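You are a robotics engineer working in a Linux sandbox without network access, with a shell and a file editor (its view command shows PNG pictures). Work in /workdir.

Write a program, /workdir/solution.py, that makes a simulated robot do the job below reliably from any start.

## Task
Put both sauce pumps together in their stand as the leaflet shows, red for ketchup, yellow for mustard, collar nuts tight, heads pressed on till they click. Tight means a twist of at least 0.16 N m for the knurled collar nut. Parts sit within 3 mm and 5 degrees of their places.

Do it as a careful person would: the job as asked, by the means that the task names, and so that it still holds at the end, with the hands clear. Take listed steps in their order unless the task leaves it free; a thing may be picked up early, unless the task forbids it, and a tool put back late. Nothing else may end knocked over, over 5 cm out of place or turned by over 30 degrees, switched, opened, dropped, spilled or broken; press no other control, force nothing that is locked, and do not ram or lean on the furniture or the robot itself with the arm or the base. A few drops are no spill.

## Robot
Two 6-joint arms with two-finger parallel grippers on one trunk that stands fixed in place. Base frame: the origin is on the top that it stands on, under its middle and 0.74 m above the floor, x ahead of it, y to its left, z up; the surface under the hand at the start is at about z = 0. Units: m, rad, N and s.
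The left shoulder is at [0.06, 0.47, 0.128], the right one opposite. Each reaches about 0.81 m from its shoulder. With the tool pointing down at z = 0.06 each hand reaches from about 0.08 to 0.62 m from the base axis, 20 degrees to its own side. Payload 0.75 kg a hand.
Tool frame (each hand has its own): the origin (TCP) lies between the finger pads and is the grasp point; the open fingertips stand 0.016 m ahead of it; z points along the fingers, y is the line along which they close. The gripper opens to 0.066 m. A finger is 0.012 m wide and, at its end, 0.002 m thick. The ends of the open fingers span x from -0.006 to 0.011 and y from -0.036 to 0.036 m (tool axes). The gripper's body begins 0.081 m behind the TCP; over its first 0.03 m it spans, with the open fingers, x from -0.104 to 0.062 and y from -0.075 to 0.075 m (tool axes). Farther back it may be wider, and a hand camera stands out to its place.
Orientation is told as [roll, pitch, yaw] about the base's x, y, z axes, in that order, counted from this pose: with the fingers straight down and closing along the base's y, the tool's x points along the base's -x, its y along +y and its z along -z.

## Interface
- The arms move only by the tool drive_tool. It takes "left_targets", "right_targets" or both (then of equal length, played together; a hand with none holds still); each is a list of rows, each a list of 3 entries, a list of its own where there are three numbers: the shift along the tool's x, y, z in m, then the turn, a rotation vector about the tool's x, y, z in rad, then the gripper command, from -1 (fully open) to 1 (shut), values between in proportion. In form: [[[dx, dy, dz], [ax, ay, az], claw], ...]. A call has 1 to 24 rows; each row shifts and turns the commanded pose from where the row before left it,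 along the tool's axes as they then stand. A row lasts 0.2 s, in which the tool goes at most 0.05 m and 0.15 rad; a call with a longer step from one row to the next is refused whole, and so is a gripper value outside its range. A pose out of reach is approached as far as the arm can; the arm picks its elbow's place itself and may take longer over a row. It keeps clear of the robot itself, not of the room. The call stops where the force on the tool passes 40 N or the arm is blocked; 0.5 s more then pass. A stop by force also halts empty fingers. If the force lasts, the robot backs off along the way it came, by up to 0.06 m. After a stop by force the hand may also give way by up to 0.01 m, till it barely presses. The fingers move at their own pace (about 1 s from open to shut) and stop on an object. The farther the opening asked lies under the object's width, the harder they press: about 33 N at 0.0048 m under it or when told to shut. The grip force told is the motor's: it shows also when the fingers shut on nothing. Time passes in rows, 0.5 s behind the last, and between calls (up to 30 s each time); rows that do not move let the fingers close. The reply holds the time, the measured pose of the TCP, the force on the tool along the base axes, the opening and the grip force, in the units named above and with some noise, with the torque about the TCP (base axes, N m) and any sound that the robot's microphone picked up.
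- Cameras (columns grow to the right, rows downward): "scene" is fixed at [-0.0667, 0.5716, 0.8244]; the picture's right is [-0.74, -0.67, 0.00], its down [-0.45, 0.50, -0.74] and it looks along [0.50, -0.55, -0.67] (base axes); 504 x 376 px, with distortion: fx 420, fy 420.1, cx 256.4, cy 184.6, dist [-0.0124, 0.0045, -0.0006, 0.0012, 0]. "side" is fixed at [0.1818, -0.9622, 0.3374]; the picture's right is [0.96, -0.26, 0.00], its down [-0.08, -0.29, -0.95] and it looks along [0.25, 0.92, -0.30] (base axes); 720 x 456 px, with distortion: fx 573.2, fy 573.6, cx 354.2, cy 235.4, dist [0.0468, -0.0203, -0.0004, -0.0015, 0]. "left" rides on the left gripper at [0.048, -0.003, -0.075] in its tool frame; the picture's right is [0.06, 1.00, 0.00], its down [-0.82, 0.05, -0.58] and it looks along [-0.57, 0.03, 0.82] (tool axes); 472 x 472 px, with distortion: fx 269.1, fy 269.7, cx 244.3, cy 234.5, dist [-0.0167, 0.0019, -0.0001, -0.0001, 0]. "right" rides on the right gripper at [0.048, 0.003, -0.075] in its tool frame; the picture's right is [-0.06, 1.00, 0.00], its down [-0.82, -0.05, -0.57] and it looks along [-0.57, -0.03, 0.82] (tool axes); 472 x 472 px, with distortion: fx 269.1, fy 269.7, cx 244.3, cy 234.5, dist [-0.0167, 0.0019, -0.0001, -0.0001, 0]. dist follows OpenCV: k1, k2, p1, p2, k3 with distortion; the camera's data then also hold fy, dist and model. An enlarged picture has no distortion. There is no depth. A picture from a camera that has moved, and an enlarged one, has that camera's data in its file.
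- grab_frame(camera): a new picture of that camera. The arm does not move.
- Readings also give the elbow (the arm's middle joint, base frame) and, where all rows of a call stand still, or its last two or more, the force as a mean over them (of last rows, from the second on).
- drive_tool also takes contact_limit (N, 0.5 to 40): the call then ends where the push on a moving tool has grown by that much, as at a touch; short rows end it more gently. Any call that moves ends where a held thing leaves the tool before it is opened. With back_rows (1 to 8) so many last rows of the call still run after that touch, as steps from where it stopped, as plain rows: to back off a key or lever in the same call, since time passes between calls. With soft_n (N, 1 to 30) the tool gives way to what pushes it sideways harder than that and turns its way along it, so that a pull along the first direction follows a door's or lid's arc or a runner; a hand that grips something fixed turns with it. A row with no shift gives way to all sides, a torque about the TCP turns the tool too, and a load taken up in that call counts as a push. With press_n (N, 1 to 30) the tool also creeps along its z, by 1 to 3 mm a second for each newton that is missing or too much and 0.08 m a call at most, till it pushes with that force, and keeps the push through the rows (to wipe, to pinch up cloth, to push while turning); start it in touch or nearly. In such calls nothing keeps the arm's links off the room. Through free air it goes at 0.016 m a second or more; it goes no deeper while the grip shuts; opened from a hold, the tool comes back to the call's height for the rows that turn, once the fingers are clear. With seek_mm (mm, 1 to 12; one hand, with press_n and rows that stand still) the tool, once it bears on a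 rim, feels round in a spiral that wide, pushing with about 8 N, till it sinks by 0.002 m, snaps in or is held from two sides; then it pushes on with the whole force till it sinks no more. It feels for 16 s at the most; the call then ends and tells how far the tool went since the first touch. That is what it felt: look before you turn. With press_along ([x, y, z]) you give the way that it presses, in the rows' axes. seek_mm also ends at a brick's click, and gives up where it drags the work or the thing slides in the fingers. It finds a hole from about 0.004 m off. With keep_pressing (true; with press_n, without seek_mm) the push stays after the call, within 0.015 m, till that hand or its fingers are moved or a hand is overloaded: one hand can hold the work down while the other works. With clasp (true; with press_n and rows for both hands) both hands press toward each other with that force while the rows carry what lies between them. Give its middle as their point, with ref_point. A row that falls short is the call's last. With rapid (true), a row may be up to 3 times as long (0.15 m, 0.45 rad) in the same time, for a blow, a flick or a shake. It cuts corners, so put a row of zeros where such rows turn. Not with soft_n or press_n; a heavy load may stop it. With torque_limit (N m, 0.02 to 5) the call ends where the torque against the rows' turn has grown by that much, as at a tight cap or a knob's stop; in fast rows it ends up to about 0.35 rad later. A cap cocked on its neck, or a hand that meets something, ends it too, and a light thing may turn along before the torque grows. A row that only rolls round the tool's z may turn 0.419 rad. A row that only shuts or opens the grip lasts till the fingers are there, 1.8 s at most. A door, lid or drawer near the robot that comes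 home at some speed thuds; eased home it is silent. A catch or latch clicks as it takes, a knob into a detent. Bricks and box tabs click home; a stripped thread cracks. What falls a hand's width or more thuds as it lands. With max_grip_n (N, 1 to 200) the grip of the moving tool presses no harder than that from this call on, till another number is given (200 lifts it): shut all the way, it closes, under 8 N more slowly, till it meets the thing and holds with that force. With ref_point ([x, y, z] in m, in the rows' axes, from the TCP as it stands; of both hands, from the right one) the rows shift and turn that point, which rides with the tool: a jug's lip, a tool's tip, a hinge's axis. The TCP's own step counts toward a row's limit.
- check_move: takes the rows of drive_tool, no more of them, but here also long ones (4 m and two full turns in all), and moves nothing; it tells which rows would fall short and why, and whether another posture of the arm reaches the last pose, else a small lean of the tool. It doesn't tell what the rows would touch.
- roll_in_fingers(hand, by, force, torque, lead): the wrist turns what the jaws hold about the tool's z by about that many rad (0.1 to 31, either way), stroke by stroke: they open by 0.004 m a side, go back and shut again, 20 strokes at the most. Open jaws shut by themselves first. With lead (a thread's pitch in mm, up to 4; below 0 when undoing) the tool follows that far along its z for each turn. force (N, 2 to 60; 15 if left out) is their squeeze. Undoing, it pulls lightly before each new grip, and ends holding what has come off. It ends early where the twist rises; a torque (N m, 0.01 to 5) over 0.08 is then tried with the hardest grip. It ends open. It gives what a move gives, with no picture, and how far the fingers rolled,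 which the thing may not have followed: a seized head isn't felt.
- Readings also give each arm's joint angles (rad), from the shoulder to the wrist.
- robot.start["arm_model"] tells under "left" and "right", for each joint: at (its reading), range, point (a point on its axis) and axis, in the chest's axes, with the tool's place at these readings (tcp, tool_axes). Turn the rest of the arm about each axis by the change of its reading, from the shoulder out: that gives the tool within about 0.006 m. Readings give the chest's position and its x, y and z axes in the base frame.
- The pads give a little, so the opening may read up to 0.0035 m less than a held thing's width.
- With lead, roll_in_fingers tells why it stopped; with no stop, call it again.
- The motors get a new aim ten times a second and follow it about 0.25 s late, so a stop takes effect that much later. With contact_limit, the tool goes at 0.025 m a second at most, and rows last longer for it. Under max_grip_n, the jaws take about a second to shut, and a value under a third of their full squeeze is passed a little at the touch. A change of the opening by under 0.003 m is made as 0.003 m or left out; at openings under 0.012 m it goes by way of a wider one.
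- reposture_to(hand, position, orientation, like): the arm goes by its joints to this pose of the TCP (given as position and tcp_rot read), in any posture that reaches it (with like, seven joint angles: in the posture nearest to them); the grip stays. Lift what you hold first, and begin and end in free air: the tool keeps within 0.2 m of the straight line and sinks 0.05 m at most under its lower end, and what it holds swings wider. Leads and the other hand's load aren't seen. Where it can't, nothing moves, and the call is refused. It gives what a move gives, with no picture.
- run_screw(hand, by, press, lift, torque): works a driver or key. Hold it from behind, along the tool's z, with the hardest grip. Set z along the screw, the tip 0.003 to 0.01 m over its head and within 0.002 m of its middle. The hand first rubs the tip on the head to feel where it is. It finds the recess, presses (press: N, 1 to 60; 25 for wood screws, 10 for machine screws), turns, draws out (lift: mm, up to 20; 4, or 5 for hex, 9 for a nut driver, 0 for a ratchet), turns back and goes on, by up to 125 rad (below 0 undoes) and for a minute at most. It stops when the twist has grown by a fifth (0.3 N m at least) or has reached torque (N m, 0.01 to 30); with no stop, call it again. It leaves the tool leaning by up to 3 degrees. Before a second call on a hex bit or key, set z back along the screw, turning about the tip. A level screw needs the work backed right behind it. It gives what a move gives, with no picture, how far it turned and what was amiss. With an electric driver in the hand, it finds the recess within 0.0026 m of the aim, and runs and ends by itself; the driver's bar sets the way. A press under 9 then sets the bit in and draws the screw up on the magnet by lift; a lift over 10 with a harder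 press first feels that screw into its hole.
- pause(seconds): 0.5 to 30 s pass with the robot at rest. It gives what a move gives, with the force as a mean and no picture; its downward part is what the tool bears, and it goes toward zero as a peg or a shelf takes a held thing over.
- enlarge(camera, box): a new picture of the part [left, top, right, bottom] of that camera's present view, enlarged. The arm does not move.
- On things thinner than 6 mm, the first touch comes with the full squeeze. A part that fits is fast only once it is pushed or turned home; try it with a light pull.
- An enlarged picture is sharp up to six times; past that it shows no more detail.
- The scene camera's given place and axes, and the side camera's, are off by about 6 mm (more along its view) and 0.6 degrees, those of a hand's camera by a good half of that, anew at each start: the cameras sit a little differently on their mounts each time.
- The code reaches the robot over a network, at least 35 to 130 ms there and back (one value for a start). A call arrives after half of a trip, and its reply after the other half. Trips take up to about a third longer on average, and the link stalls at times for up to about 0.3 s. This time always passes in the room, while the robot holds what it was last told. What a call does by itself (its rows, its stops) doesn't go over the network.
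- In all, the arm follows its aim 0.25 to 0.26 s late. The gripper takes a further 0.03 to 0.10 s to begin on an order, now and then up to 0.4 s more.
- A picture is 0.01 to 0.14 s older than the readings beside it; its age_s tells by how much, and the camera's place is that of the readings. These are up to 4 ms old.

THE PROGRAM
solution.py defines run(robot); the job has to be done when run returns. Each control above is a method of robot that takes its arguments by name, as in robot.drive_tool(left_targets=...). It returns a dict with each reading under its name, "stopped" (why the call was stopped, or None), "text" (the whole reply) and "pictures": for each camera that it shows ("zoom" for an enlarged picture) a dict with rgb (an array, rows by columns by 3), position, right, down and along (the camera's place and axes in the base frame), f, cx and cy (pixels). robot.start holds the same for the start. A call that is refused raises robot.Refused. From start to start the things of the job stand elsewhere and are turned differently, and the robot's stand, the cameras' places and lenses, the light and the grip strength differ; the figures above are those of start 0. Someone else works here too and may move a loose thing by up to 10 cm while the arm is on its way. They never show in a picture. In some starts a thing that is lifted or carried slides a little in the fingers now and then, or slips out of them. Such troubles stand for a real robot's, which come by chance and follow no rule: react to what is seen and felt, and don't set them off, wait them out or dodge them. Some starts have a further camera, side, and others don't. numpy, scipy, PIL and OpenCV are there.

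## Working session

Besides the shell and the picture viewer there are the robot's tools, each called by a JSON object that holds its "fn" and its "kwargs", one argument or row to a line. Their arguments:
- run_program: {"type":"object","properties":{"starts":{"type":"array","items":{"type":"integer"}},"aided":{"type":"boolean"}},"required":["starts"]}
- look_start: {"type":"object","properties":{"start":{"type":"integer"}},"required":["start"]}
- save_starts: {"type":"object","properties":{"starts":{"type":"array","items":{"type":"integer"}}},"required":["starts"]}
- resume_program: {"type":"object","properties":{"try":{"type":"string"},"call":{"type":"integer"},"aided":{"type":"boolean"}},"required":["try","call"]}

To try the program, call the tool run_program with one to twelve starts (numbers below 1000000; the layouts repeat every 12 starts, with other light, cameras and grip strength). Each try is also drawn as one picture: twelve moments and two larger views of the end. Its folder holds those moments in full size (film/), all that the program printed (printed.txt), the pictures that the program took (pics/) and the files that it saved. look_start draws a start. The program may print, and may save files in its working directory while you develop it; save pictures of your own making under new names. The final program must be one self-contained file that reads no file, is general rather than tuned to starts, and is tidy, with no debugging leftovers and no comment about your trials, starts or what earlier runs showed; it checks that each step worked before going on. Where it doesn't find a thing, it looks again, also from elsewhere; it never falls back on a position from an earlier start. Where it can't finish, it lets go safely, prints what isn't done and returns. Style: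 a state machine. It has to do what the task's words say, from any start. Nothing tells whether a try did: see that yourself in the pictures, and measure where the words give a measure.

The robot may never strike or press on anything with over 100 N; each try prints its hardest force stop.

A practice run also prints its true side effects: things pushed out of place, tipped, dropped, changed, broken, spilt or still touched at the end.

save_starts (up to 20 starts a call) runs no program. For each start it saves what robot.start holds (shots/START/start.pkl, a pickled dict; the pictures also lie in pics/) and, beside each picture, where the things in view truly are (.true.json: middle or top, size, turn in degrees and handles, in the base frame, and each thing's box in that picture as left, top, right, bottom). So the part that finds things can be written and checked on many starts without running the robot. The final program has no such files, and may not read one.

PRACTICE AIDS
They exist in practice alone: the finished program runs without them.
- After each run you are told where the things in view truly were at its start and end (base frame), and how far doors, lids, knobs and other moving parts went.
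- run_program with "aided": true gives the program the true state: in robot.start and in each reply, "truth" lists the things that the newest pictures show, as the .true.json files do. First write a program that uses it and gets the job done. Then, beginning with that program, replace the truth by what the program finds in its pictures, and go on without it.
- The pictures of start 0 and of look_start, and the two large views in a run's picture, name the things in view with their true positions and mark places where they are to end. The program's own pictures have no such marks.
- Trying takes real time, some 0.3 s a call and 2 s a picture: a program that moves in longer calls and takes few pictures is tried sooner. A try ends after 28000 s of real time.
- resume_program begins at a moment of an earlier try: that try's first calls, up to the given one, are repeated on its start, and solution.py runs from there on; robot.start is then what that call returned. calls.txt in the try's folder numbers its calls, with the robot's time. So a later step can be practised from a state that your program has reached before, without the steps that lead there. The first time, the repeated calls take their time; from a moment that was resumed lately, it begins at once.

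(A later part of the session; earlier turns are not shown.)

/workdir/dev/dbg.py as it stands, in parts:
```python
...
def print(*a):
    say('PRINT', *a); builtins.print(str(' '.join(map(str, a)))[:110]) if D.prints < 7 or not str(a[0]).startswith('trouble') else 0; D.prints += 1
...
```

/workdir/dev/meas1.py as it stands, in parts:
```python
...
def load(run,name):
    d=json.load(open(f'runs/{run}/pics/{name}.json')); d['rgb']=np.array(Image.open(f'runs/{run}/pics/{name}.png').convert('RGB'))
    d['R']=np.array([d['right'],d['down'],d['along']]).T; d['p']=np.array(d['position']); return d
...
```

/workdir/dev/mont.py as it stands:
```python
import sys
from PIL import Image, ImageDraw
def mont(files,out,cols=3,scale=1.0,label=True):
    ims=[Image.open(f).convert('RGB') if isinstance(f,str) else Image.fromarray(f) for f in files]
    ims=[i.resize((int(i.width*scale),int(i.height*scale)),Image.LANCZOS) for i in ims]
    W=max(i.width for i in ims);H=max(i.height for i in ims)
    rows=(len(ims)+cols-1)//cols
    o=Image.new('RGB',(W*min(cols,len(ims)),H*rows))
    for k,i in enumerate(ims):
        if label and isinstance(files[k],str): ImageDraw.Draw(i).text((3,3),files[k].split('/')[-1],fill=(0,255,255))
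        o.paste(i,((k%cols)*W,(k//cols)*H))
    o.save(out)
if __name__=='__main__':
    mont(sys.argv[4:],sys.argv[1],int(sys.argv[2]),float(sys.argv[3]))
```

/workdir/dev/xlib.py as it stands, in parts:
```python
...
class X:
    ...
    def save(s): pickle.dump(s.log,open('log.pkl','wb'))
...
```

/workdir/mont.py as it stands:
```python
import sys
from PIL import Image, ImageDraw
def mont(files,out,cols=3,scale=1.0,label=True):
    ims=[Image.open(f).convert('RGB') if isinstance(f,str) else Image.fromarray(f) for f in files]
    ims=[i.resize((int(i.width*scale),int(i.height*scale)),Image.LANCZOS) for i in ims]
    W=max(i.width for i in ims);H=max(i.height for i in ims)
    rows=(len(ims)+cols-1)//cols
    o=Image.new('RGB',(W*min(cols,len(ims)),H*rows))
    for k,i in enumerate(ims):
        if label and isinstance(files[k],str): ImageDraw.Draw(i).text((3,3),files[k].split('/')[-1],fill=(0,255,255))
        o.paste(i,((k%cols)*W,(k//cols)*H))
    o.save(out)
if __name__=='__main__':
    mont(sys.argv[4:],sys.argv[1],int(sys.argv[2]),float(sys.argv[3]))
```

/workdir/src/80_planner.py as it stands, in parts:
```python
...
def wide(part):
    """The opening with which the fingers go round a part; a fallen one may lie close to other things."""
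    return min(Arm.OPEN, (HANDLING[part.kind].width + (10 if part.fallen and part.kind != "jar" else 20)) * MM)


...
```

{"fn": "run_program", "kwargs": {
  "starts": [73,74,75,76,77,78]
}}

```text
start 73: the program ran to its end; ended at 1529 s after 1269 calls; force stops 0; side effects: none; picture: runs/049_start73/film.png
truly, at the start (base frame, m): pump stand middle [0.403, -0.186, 0.021], turned -73.0 degrees; sauce jar middle [0.368, 0.013, 0.04], turned -92.0 degrees; jar lid middle [0.21, -0.014, 0.014], turned -93.0 degrees; pump barrel middle [0.479, 0.161, 0.057], turned -79.0 degrees; valve ball middle [0.507, 0.024, 0.022], turned -79.0 degrees; pump spring middle [0.489, 0.112, 0.033], turned -79.0 degrees; red piston middle [0.498, 0.067, 0.049], turned -79.0 degrees; sauce jar middle [0.396, -0.389, 0.04], turned -73.0 degrees; jar lid middle [0.233, -0.291, 0.014], turned -67.0 degrees; pump barrel middle [0.559, -0.531, 0.057], turned -68.0 degrees; valve ball middle [0.506, -0.401, 0.022], turned -68.0 degrees; pump spring middle [0.54, -0.485, 0.033], turned -68.0 degrees; yellow piston middle [0.523, -0.442, 0.049], turned -68.0 degrees; knurled collar nut middle [0.359, 0.106, 0.013], turned -79.0 degrees; red pump head middle [0.241, 0.131, 0.012], turned -60.0 degrees; knurled collar nut middle [0.428, -0.523, 0.013], turned -104.0 degrees
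truly, at the end (base frame, m): pump stand middle [0.403, -0.186, 0.021], turned -73.0 degrees; sauce jar middle [0.396, -0.129, 0.049], turned -162.0 degrees; jar lid middle [0.397, -0.129, 0.096], turned -162.0 degrees; pump barrel middle [0.397, -0.129, 0.071], turned -99.0 degrees; valve ball middle [0.397, -0.129, 0.029], turned -53.0 degrees; pump spring middle [0.397, -0.128, 0.051], turned -7.0 degrees; red piston middle [0.397, -0.13, 0.123], turned -98.0 degrees; sauce jar middle [0.429, -0.237, 0.049], turned -72.0 degrees; jar lid middle [0.429, -0.237, 0.096], turned -72.0 degrees; pump barrel middle [0.429, -0.237, 0.071], turned -13.0 degrees; valve ball middle [0.429, -0.237, 0.029], turned -148.0 degrees; pump spring middle [0.429, -0.237, 0.051], turned -7.0 degrees; yellow piston middle [0.429, -0.237, 0.123], turned -35.0 degrees; knurled collar nut middle [0.397, -0.129, 0.114], turned -129.0 degrees; red pump head middle [0.376, -0.136, 0.167], turned -73.0 degrees; knurled collar nut middle [0.429, -0.237, 0.114], turned -76.0 degrees
trouble: the red pump's lid is not where it was
trouble: the yellow pump's piston is not where it was
both pumps are put together

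start 74: the program ran to its end; ended at 1566 s after 1299 calls; force stops 0; side effects: none; picture: runs/049_start74/film.png
truly, at the start (base frame, m): pump stand middle [0.329, -0.189, 0.021], turned -109.0 degrees; sauce jar middle [0.325, 0.005, 0.04], turned -97.0 degrees; jar lid middle [0.139, -0.062, 0.014], turned -93.0 degrees; pump barrel middle [0.418, 0.129, 0.057], turned -72.0 degrees; valve ball middle [0.462, -0.004, 0.022], turned -72.0 degrees; pump spring middle [0.434, 0.081, 0.033], turned -72.0 degrees; red piston middle [0.448, 0.038, 0.049], turned -72.0 degrees; sauce jar middle [0.369, -0.379, 0.04], turned -78.0 degrees; jar lid middle [0.156, -0.292, 0.014], turned -75.0 degrees; pump barrel middle [0.481, -0.534, 0.057], turned -93.0 degrees; valve ball middle [0.489, -0.394, 0.022], turned -93.0 degrees; pump spring middle [0.484, -0.484, 0.033], turned -93.0 degrees; yellow piston middle [0.486, -0.438, 0.049], turned -93.0 degrees; knurled collar nut middle [0.33, 0.138, 0.013], turned -78.0 degrees; red pump head middle [0.116, 0.062, 0.012], turned -112.0 degrees; knurled collar nut middle [0.329, -0.554, 0.013], turned -111.0 degrees
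truly, at the end (base frame, m): pump stand middle [0.329, -0.189, 0.021], turned -109.0 degrees; sauce jar middle [0.355, -0.14, 0.049], turned -109.0 degrees; jar lid middle [0.355, -0.14, 0.096], turned -109.0 degrees; pump barrel middle [0.355, -0.14, 0.071], turned -81.0 degrees; valve ball middle [0.355, -0.14, 0.029], turned -93.0 degrees; pump spring middle [0.355, -0.141, 0.051], turned -127.0 degrees; red piston middle [0.355, -0.14, 0.123], turned -79.0 degrees; sauce jar middle [0.321, -0.245, 0.049], turned -19.0 degrees; jar lid middle [0.321, -0.245, 0.096], turned -108.0 degrees; pump barrel middle [0.321, -0.245, 0.071], turned -82.0 degrees; valve ball middle [0.321, -0.245, 0.029], turned -58.0 degrees; pump spring middle [0.321, -0.245, 0.051], turned 27.0 degrees; yellow piston middle [0.321, -0.245, 0.123], turned -48.0 degrees; knurled collar nut middle [0.355, -0.14, 0.114], turned -134.0 degrees; red pump head middle [0.334, -0.134, 0.167], turned -107.0 degrees; knurled collar nut middle [0.321, -0.245, 0.114], turned -94.0 degrees
trouble: the left arm can't reach there
both pumps are put together

start 75: the program ran to its end; ended at 1560 s after 1340 calls; force stops 0; side effects: none; picture: runs/049_start75/film.png
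truly, at the start (base frame, m): pump stand middle [0.163, -0.008, 0.021], turned -68.0 degrees; sauce jar middle [0.12, 0.179, 0.04], turned -97.0 degrees; jar lid middle [-0.083, 0.132, 0.014], turned -108.0 degrees; pump barrel middle [0.218, 0.309, 0.057], turned -84.0 degrees; valve ball middle [0.232, 0.169, 0.022], turned -84.0 degrees; pump spring middle [0.223, 0.259, 0.033], turned -84.0 degrees; red piston middle [0.227, 0.213, 0.049], turned -84.0 degrees; sauce jar middle [0.125, -0.217, 0.04], turned -96.0 degrees; jar lid middle [-0.005, -0.213, 0.014], turned -113.0 degrees; pump barrel middle [0.241, -0.342, 0.057], turned -84.0 degrees; valve ball middle [0.226, -0.203, 0.022], turned -84.0 degrees; pump spring middle [0.236, -0.293, 0.033], turned -84.0 degrees; yellow piston middle [0.231, -0.247, 0.049], turned -84.0 degrees; knurled collar nut middle [0.12, 0.279, 0.013], turned -66.0 degrees; red pump head middle [-0.051, 0.258, 0.012], turned -58.0 degrees; knurled collar nut middle [0.153, -0.336, 0.013], turned -74.0 degrees
truly, at the end (base frame, m): pump stand middle [0.163, -0.008, 0.021], turned -68.0 degrees; sauce jar middle [0.151, 0.048, 0.049], turned -69.0 degrees; jar lid middle [0.151, 0.048, 0.096], turned -70.0 degrees; pump barrel middle [0.151, 0.048, 0.071], turned -119.0 degrees; valve ball middle [0.151, 0.048, 0.029], turned 64.0 degrees; pump spring middle [0.15, 0.048, 0.051], turned -102.0 degrees; red piston middle [0.15, 0.048, 0.123], turned -145.0 degrees; sauce jar middle [0.193, -0.055, 0.049], turned -68.0 degrees; jar lid middle [0.193, -0.055, 0.096], turned -157.0 degrees; pump barrel middle [0.193, -0.054, 0.071], turned -38.0 degrees; valve ball middle [0.193, -0.054, 0.029], turned -84.0 degrees; pump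 spring middle [0.193, -0.054, 0.051], turned -111.0 degrees; yellow piston middle [0.193, -0.054, 0.123], turned -67.0 degrees; knurled collar nut middle [0.151, 0.048, 0.114], turned -89.0 degrees; red pump head middle [0.128, 0.041, 0.166], turned -70.0 degrees; knurled collar nut middle [0.193, -0.055, 0.114], turned -22.0 degrees
trouble: the red pump's nut is not where it was
both pumps are put together

start 76: the program ran to its end; ended at 1650 s after 1401 calls; force stops 0; side effects: none; picture: runs/049_start76/film.png
truly, at the start (base frame, m): pump stand middle [0.302, -0.199, 0.021], turned -77.0 degrees; sauce jar middle [0.343, -0.02, 0.04], turned -92.0 degrees; jar lid middle [0.213, 0.011, 0.014], turned -96.0 degrees; pump barrel middle [0.454, 0.135, 0.057], turned -80.0 degrees; valve ball middle [0.479, -0.003, 0.022], turned -80.0 degrees; pump spring middle [0.463, 0.086, 0.033], turned -80.0 degrees; red piston middle [0.471, 0.041, 0.049], turned -80.0 degrees; sauce jar middle [0.354, -0.405, 0.04], turned -115.0 degrees; jar lid middle [0.235, -0.409, 0.014], turned -92.0 degrees; pump barrel middle [0.472, -0.544, 0.057], turned -79.0 degrees; valve ball middle [0.446, -0.406, 0.022], turned -79.0 degrees; pump spring middle [0.463, -0.494, 0.033], turned -79.0 degrees; yellow piston middle [0.455, -0.449, 0.049], turned -79.0 degrees; knurled collar nut middle [0.332, 0.11, 0.013], turned -103.0 degrees; red pump head middle [0.224, 0.122, 0.012], turned -72.0 degrees; knurled collar nut middle [0.343, -0.536, 0.013], turned -111.0 degrees
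truly, at the end (base frame, m): pump stand middle [0.302, -0.199, 0.021], turned -77.0 degrees; sauce jar middle [0.299, -0.141, 0.049], turned -77.0 degrees; jar lid middle [0.299, -0.141, 0.096], turned -76.0 degrees; pump barrel middle [0.3, -0.141, 0.071], turned -107.0 degrees; valve ball middle [0.3, -0.141, 0.029], turned 51.0 degrees; pump spring middle [0.299, -0.141, 0.051], turned -96.0 degrees; red piston middle [0.299, -0.141, 0.123], turned -76.0 degrees; sauce jar middle [0.325, -0.251, 0.049], turned -77.0 degrees; jar lid middle [0.325, -0.251, 0.096], turned -77.0 degrees; pump barrel middle [0.326, -0.25, 0.071], turned -18.0 degrees; valve ball middle [0.326, -0.25, 0.029], turned 53.0 degrees; pump spring middle [0.325, -0.251, 0.051], turned 15.0 degrees; yellow piston middle [0.326, -0.25, 0.123], turned -47.0 degrees; knurled collar nut middle [0.299, -0.141, 0.114], turned -139.0 degrees; red pump head middle [0.278, -0.146, 0.167], turned -77.0 degrees; knurled collar nut middle [0.325, -0.251, 0.114], turned -98.0 degrees
trouble: the yellow pump's head sits askew
both pumps are put together

start 77: the program ran to its end; ended at 1551 s after 1380 calls; force stops 0; side effects: none; picture: runs/049_start77/film.png
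truly, at the start (base frame, m): pump stand middle [0.326, -0.21, 0.021], turned -72.0 degrees; sauce jar middle [0.339, 0.009, 0.04], turned -92.0 degrees; jar lid middle [0.132, -0.052, 0.014], turned -86.0 degrees; pump barrel middle [0.427, 0.148, 0.057], turned -66.0 degrees; valve ball middle [0.482, 0.02, 0.022], turned -66.0 degrees; pump spring middle [0.447, 0.102, 0.033], turned -66.0 degrees; red piston middle [0.465, 0.06, 0.049], turned -66.0 degrees; sauce jar middle [0.366, -0.405, 0.04], turned -86.0 degrees; jar lid middle [0.164, -0.31, 0.014], turned -90.0 degrees; pump barrel middle [0.459, -0.518, 0.057], turned -95.0 degrees; valve ball middle [0.471, -0.378, 0.022], turned -95.0 degrees; pump spring middle [0.463, -0.468, 0.033], turned -95.0 degrees; yellow piston middle [0.467, -0.422, 0.049], turned -95.0 degrees; knurled collar nut middle [0.339, 0.104, 0.013], turned -96.0 degrees; red pump head middle [0.194, 0.046, 0.012], turned -113.0 degrees; knurled collar nut middle [0.365, -0.525, 0.013], turned -126.0 degrees
truly, at the end (base frame, m): pump stand middle [0.326, -0.21, 0.021], turned -72.0 degrees; sauce jar middle [0.318, -0.153, 0.049], turned -72.0 degrees; jar lid middle [0.318, -0.152, 0.096], turned -72.0 degrees; pump barrel middle [0.318, -0.152, 0.071], turned -163.0 degrees; red piston middle [0.318, -0.152, 0.123], turned -72.0 degrees; sauce jar middle [0.353, -0.26, 0.049], turned -71.0 degrees; jar lid middle [0.353, -0.26, 0.096], turned -70.0 degrees; pump barrel middle [0.353, -0.26, 0.071], turned -41.0 degrees; valve ball middle [0.353, -0.26, 0.029], turned 144.0 degrees; pump spring middle [0.353, -0.261, 0.051], turned -8.0 degrees; yellow piston middle [0.353, -0.261, 0.123], turned -71.0 degrees; knurled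 collar nut middle [0.318, -0.152, 0.114], turned -157.0 degrees; red pump head middle [0.298, -0.159, 0.166], turned -71.0 degrees; knurled collar nut middle [0.353, -0.26, 0.114], turned -70.0 degrees; yellow pump head middle [0.333, -0.268, 0.167], turned -71.0 degrees; drying rack middle [0.462, -0.453, 0.01], turned 84.0 degrees
trouble: the left arm can't reach there
trouble: the red pump's nut is not where it was
both pumps are put together

start 78: the program ran to its end; ended at 1592 s after 1382 calls; force stops 0; side effects: none; picture: runs/049_start78/film.png
truly, at the start (base frame, m): pump stand middle [0.271, -0.207, 0.021], turned -93.0 degrees; sauce jar middle [0.332, 0.027, 0.04], turned -85.0 degrees; jar lid middle [0.129, -0.099, 0.014], turned -99.0 degrees; pump barrel middle [0.456, 0.084, 0.057], turned -101.0 degrees; pump spring middle [0.447, 0.035, 0.033], turned -101.0 degrees; red piston middle [0.438, -0.01, 0.049], turned -101.0 degrees; sauce jar middle [0.334, -0.407, 0.04], turned -93.0 degrees; jar lid middle [0.225, -0.39, 0.014], turned -101.0 degrees; pump barrel middle [0.427, -0.4, 0.057], turned -87.0 degrees; valve ball middle [0.419, -0.26, 0.022], turned -87.0 degrees; pump spring middle [0.424, -0.35, 0.033], turned -87.0 degrees; yellow piston middle [0.421, -0.304, 0.049], turned -87.0 degrees; knurled collar nut middle [0.338, 0.131, 0.013], turned -79.0 degrees; red pump head middle [0.219, 0.095, 0.012], turned -93.0 degrees; knurled collar nut middle [0.433, -0.509, 0.013], turned -92.0 degrees; yellow pump head middle [0.299, -0.536, 0.012], turned -123.0 degrees
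truly, at the end (base frame, m): pump stand middle [0.271, -0.207, 0.021], turned -93.0 degrees; sauce jar middle [0.283, -0.152, 0.049], turned -93.0 degrees; jar lid middle [0.283, -0.152, 0.096], turned -94.0 degrees; pump barrel middle [0.283, -0.152, 0.071], turned -95.0 degrees; pump spring middle [0.284, -0.152, 0.051], turned -119.0 degrees; red piston middle [0.283, -0.152, 0.123], turned -93.0 degrees; sauce jar middle [0.279, -0.263, 0.049], turned -93.0 degrees; jar lid middle [0.279, -0.263, 0.096], turned -92.0 degrees; pump barrel middle [0.279, -0.263, 0.071], turned -37.0 degrees; pump spring middle [0.278, -0.262, 0.051], turned -142.0 degrees; yellow piston middle [0.279, -0.263, 0.123], turned -62.0 degrees; knurled collar nut middle [0.283, -0.152, 0.114], turned -76.0 degrees; red pump head middle [0.261, -0.151, 0.167], turned -92.0 degrees; knurled collar nut middle [0.279, -0.263, 0.114], turned -82.0 degrees; yellow pump head middle [0.257, -0.262, 0.166], turned -92.0 degrees; drying rack middle [0.422, -0.336, 0.01], turned 92.0 degrees
trouble: the red pump's nut is not where it was
both pumps are put together
```

```bash
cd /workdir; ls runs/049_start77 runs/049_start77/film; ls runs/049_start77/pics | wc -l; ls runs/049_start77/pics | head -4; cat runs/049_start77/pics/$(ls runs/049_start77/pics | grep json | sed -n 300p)
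```

```text
runs/049_start77:
calls.txt
film
film.png
pics
printed.txt
solution.py

runs/049_start77/film:
00_0s.png
01_36s.png
02_117s.png
03_163s.png
04_253s.png
05_356s.png
06_549s.png
07_755s.png
08_933s.png
09_1096s.png
10_1353s.png
11_1551s.png
1310
000_left.json
000_left.png
000_right.json
000_right.png
{"position": [0.0867, 0.8689, 0.4802], "right": [-0.9482, -0.3177, 0.0], "down": [-0.1211, 0.3615, -0.9245], "along": [0.2937, -0.8766, -0.3813], "f": 3733.2, "cx": 25.3, "cy": 428.4, "age_s": 0.018}
```

View /workdir/runs/049_start77/film.png

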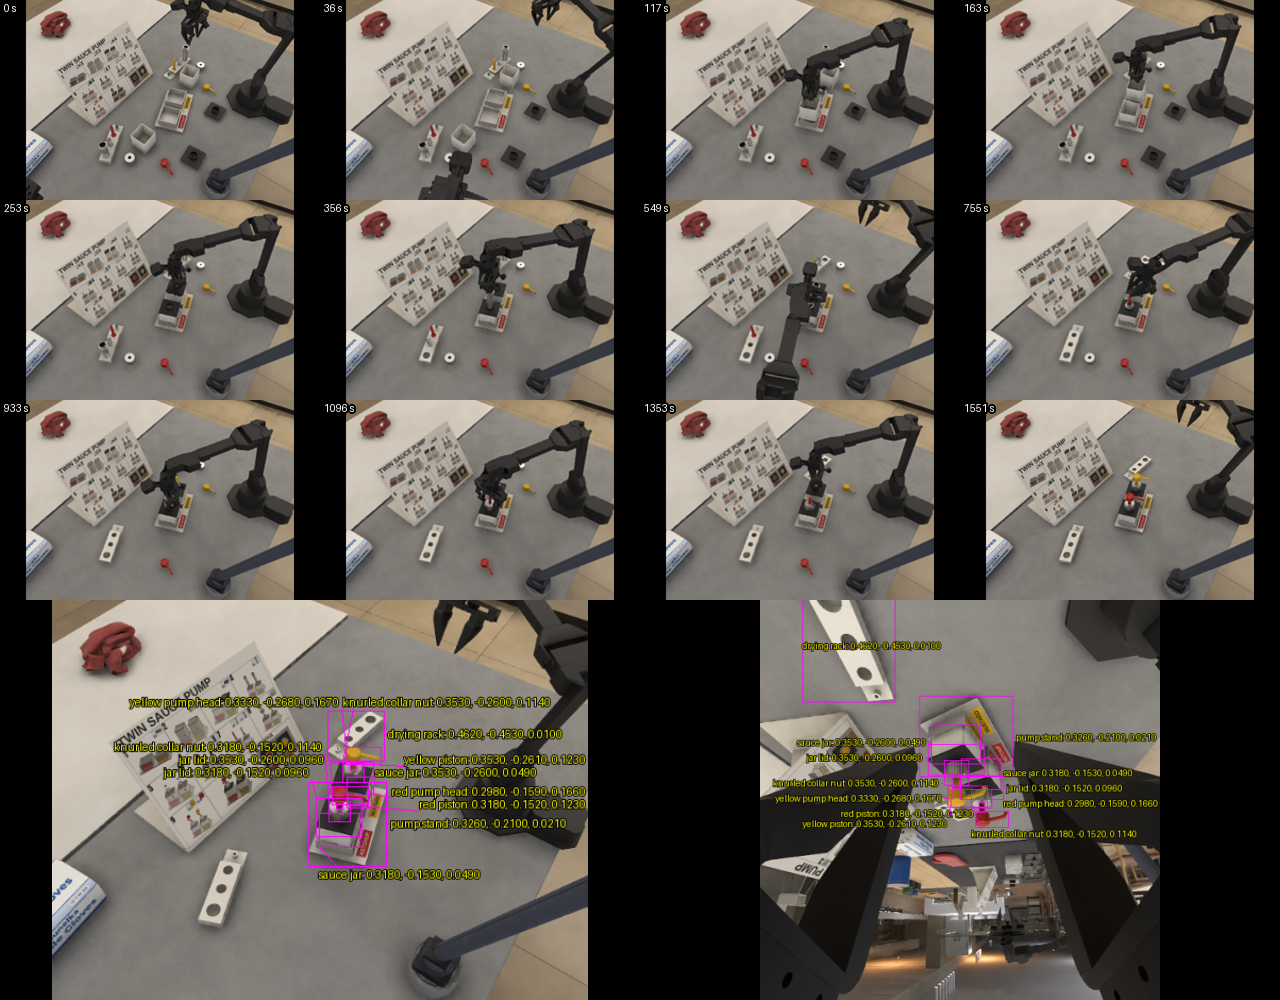

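```bash
cd /workdir && cat dev/pic.py; cat > dev/m12.py <<'E'
# bore looks (and the last witness views) of tidy runs -> /tmp/m.png
import sys,glob,json,subprocess
out=[]
for run in sys.argv[1:]:
    d='/workdir/runs/'+run; calls=[l.split()[-1] for l in open(d+'/calls.txt') if l[:1].isdigit()]
    pics=sorted(glob.glob(d+'/pics/*_zoom.png'),key=lambda f:int(f.split('/')[-1].split('_')[0])); idx=[i for i,c in enumerate(calls) if c=='enlarge']
    print(run,len(pics),len(idx)); P=dict(zip(idx,pics)); f=lambda i:json.load(open(P[i][:-3]+'json'))
    got=[P[i] for i in P if calls[i-3:i+2]==['drive_tool']*2+['enlarge']*2+['drive_tool'] and f(i-1)['f']>500 and f(i)['position'][2]>0.16]
    print([g.split('/')[-1] for g in got]); out+=got
subprocess.run(['python3','/workdir/mont.py','/tmp/m.png','4','0.6']+out)
E
python3 dev/m12.py 049_start77 049_start78
```

```text
import sys,glob,os
def pic(run,call):
    calls=[int(l.split()[0]) for l in open(f'/workdir/runs/{run}/calls.txt') if 'enlarge' in l]
    fs=sorted(glob.glob(f'/workdir/runs/{run}/pics/*_zoom.png'),key=lambda f:int(os.path.basename(f).split('_')[0]))
    return fs[calls.index(int(call))-len(calls)]
if __name__=='__main__': print(' '.join(pic(sys.argv[1],c) for c in sys.argv[2:]))
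049_start77 651 651
['533_zoom.png', '596_zoom.png', '694_zoom.png', '752_zoom.png', '800_zoom.png', '1077_zoom.png', '1090_zoom.png']
049_start78 637 637
['467_zoom.png', '510_zoom.png', '590_zoom.png', '663_zoom.png', '1276_zoom.png']
```

View /tmp/m.png

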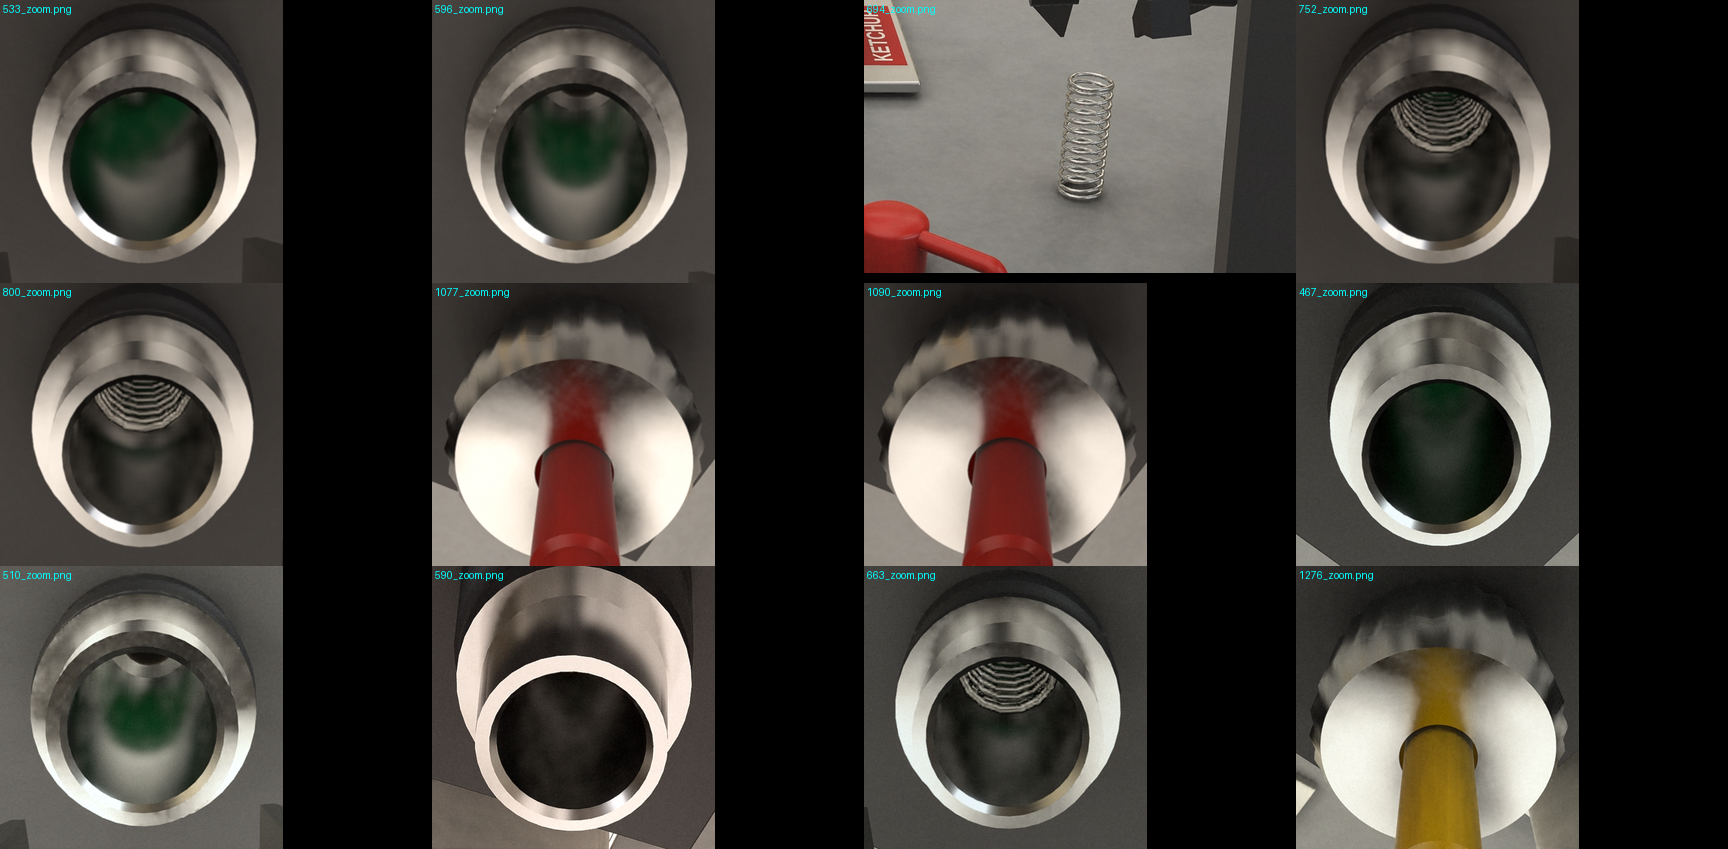

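```bash
cd /workdir && cat > dev/last.sh <<'E'
#!/bin/bash
# the last two witness pictures of each run -> /tmp/m.png
F=""; for r in "$@"; do F="$F $(ls /workdir/runs/$r/pics/*_zoom.png | sort -V | tail -2)"; done
python3 /workdir/mont.py /tmp/m.png 4 0.62 $F
E
chmod +x dev/last.sh; dev/last.sh 049_start7{3,4,5,6,7,8}
```

```text
(no output)
```

View /tmp/m.png

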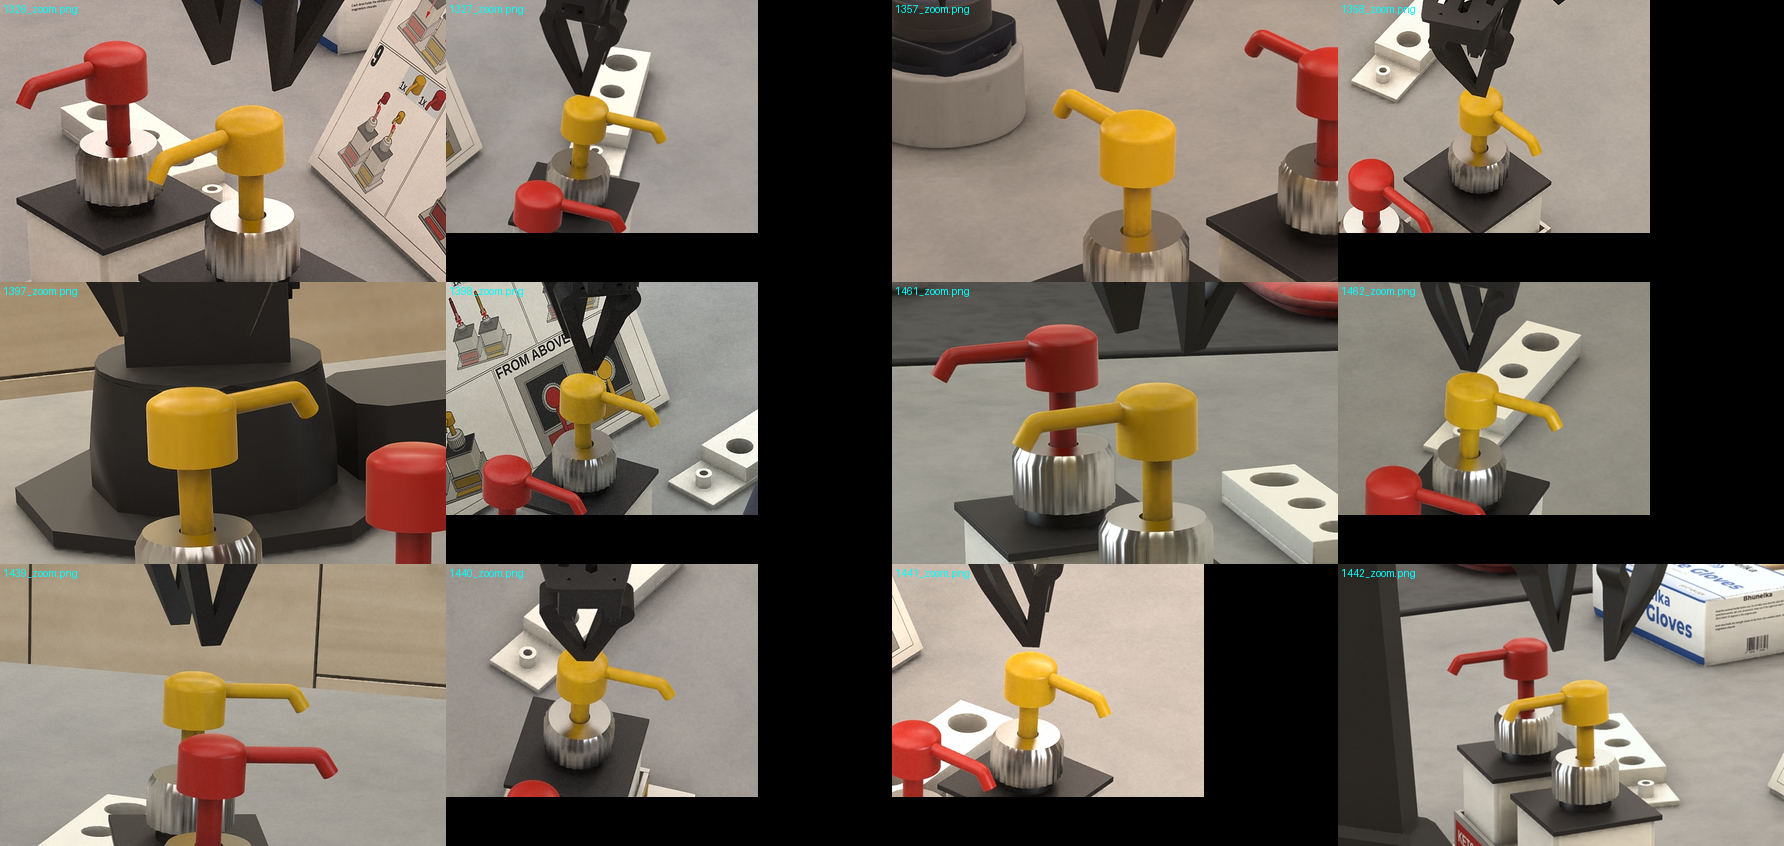

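```bash
cd /workdir && cat > dev/ends.py <<'E'
import sys
from PIL import Image
ims=[Image.open(f'/workdir/runs/{r}/film.png').crop((0,600,640,1000)) for r in sys.argv[1:]]
M=Image.new('RGB',(1280,400*((len(ims)+1)//2)))
for i,im in enumerate(ims): M.paste(im,(640*(i%2),400*(i//2)))
M.save('/tmp/m.png')
E
python3 dev/ends.py 049_start7{3,4,5,6}
```

```text
(no output)
```

View /tmp/m.png

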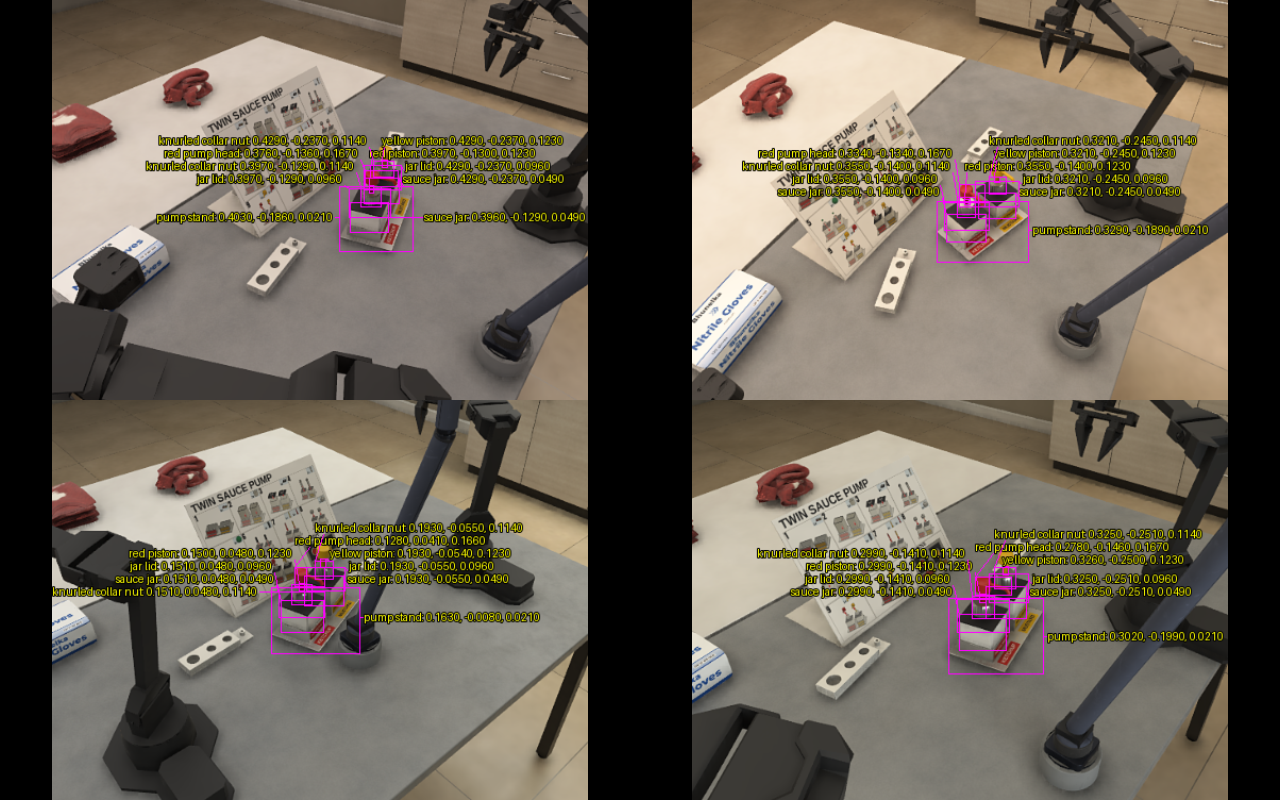

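View /workdir/runs/049_start73/film.png

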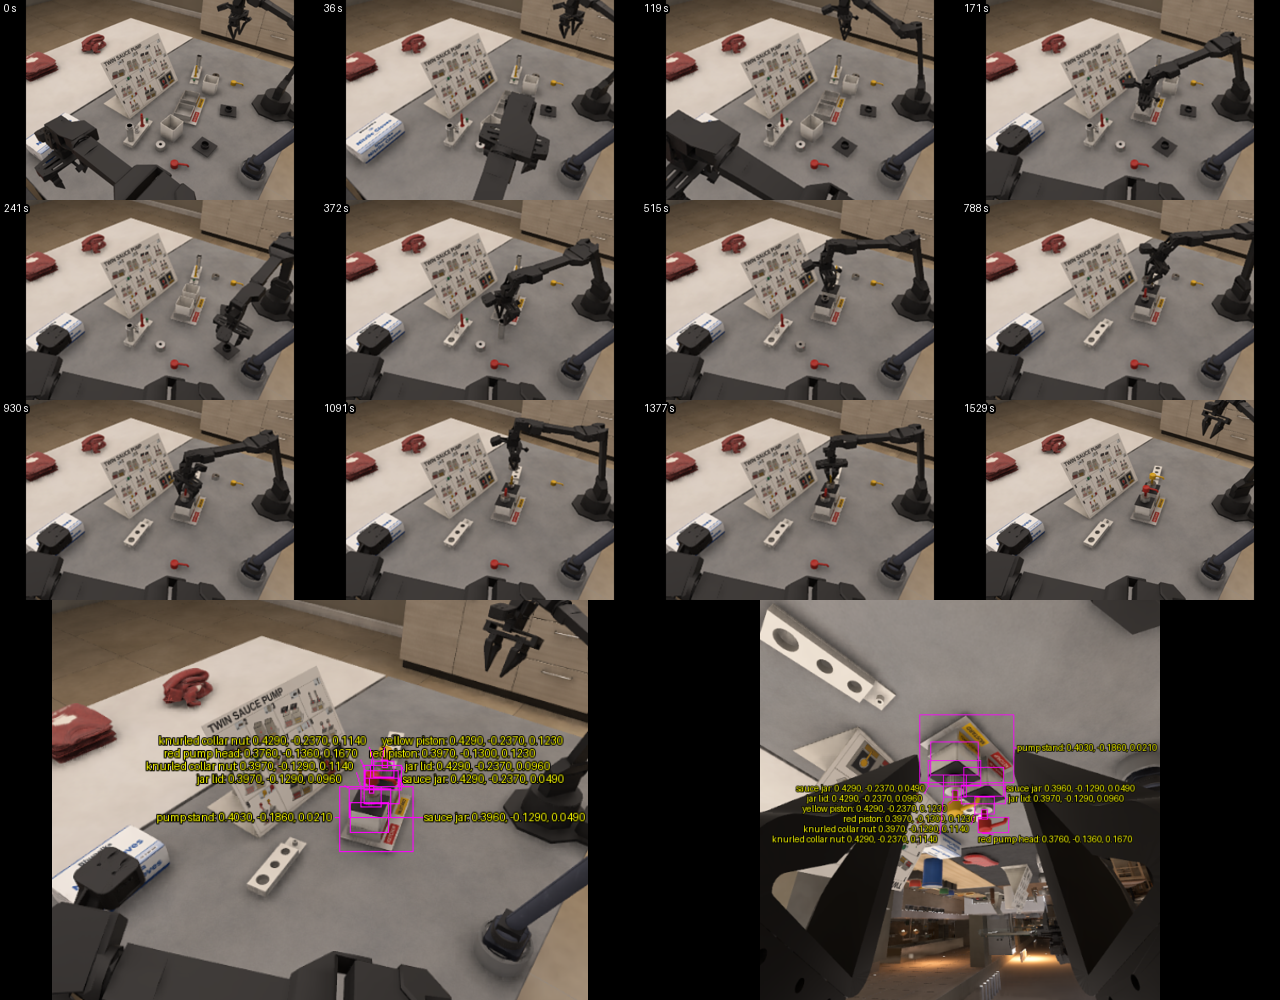

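```bash
cd /workdir && cat > dev/m13.py <<'E'
# pictures just before each search episode of tidy runs -> /tmp/m.png
import sys,glob,json,subprocess
out=[]
for run in sys.argv[1:]:
    d='/workdir/runs/'+run; L=[l.split() for l in open(d+'/calls.txt') if l[:1].isdigit()]; calls=[l[-1] for l in L]
    pics=sorted(glob.glob(d+'/pics/*_zoom.png'),key=lambda f:int(f.split('/')[-1].split('_')[0])); idx=[i for i,c in enumerate(calls) if c=='enlarge']
    J=[json.load(open(p[:-3]+'json')) for p in pics]; wide=[j['f']<300 and j['position'][2]>0.28 for j in J]
    for k in range(25,len(pics)-1):
        if wide[k] and wide[k+1] and idx[k+1]-idx[k]>1 and idx[k]-idx[k-1]>3 and not wide[k-1]:
            print(run,'call',idx[k]+1,'t',L[idx[k]][1],pics[k].split('/')[-1]); out+=pics[k-4:k+1]
subprocess.run(['python3','/workdir/mont.py','/tmp/m.png','5','0.5']+out)
E
python3 dev/m13.py 049_start7{3,5,7,8}
```

```text
049_start73 call 176 t 230.9 201_zoom.png
049_start73 call 1226 t 1491.1 1285_zoom.png
049_start75 call 800 t 799.5 848_zoom.png
049_start77 call 885 t 830.6 934_zoom.png
049_start78 call 751 t 728.0 797_zoom.png
```

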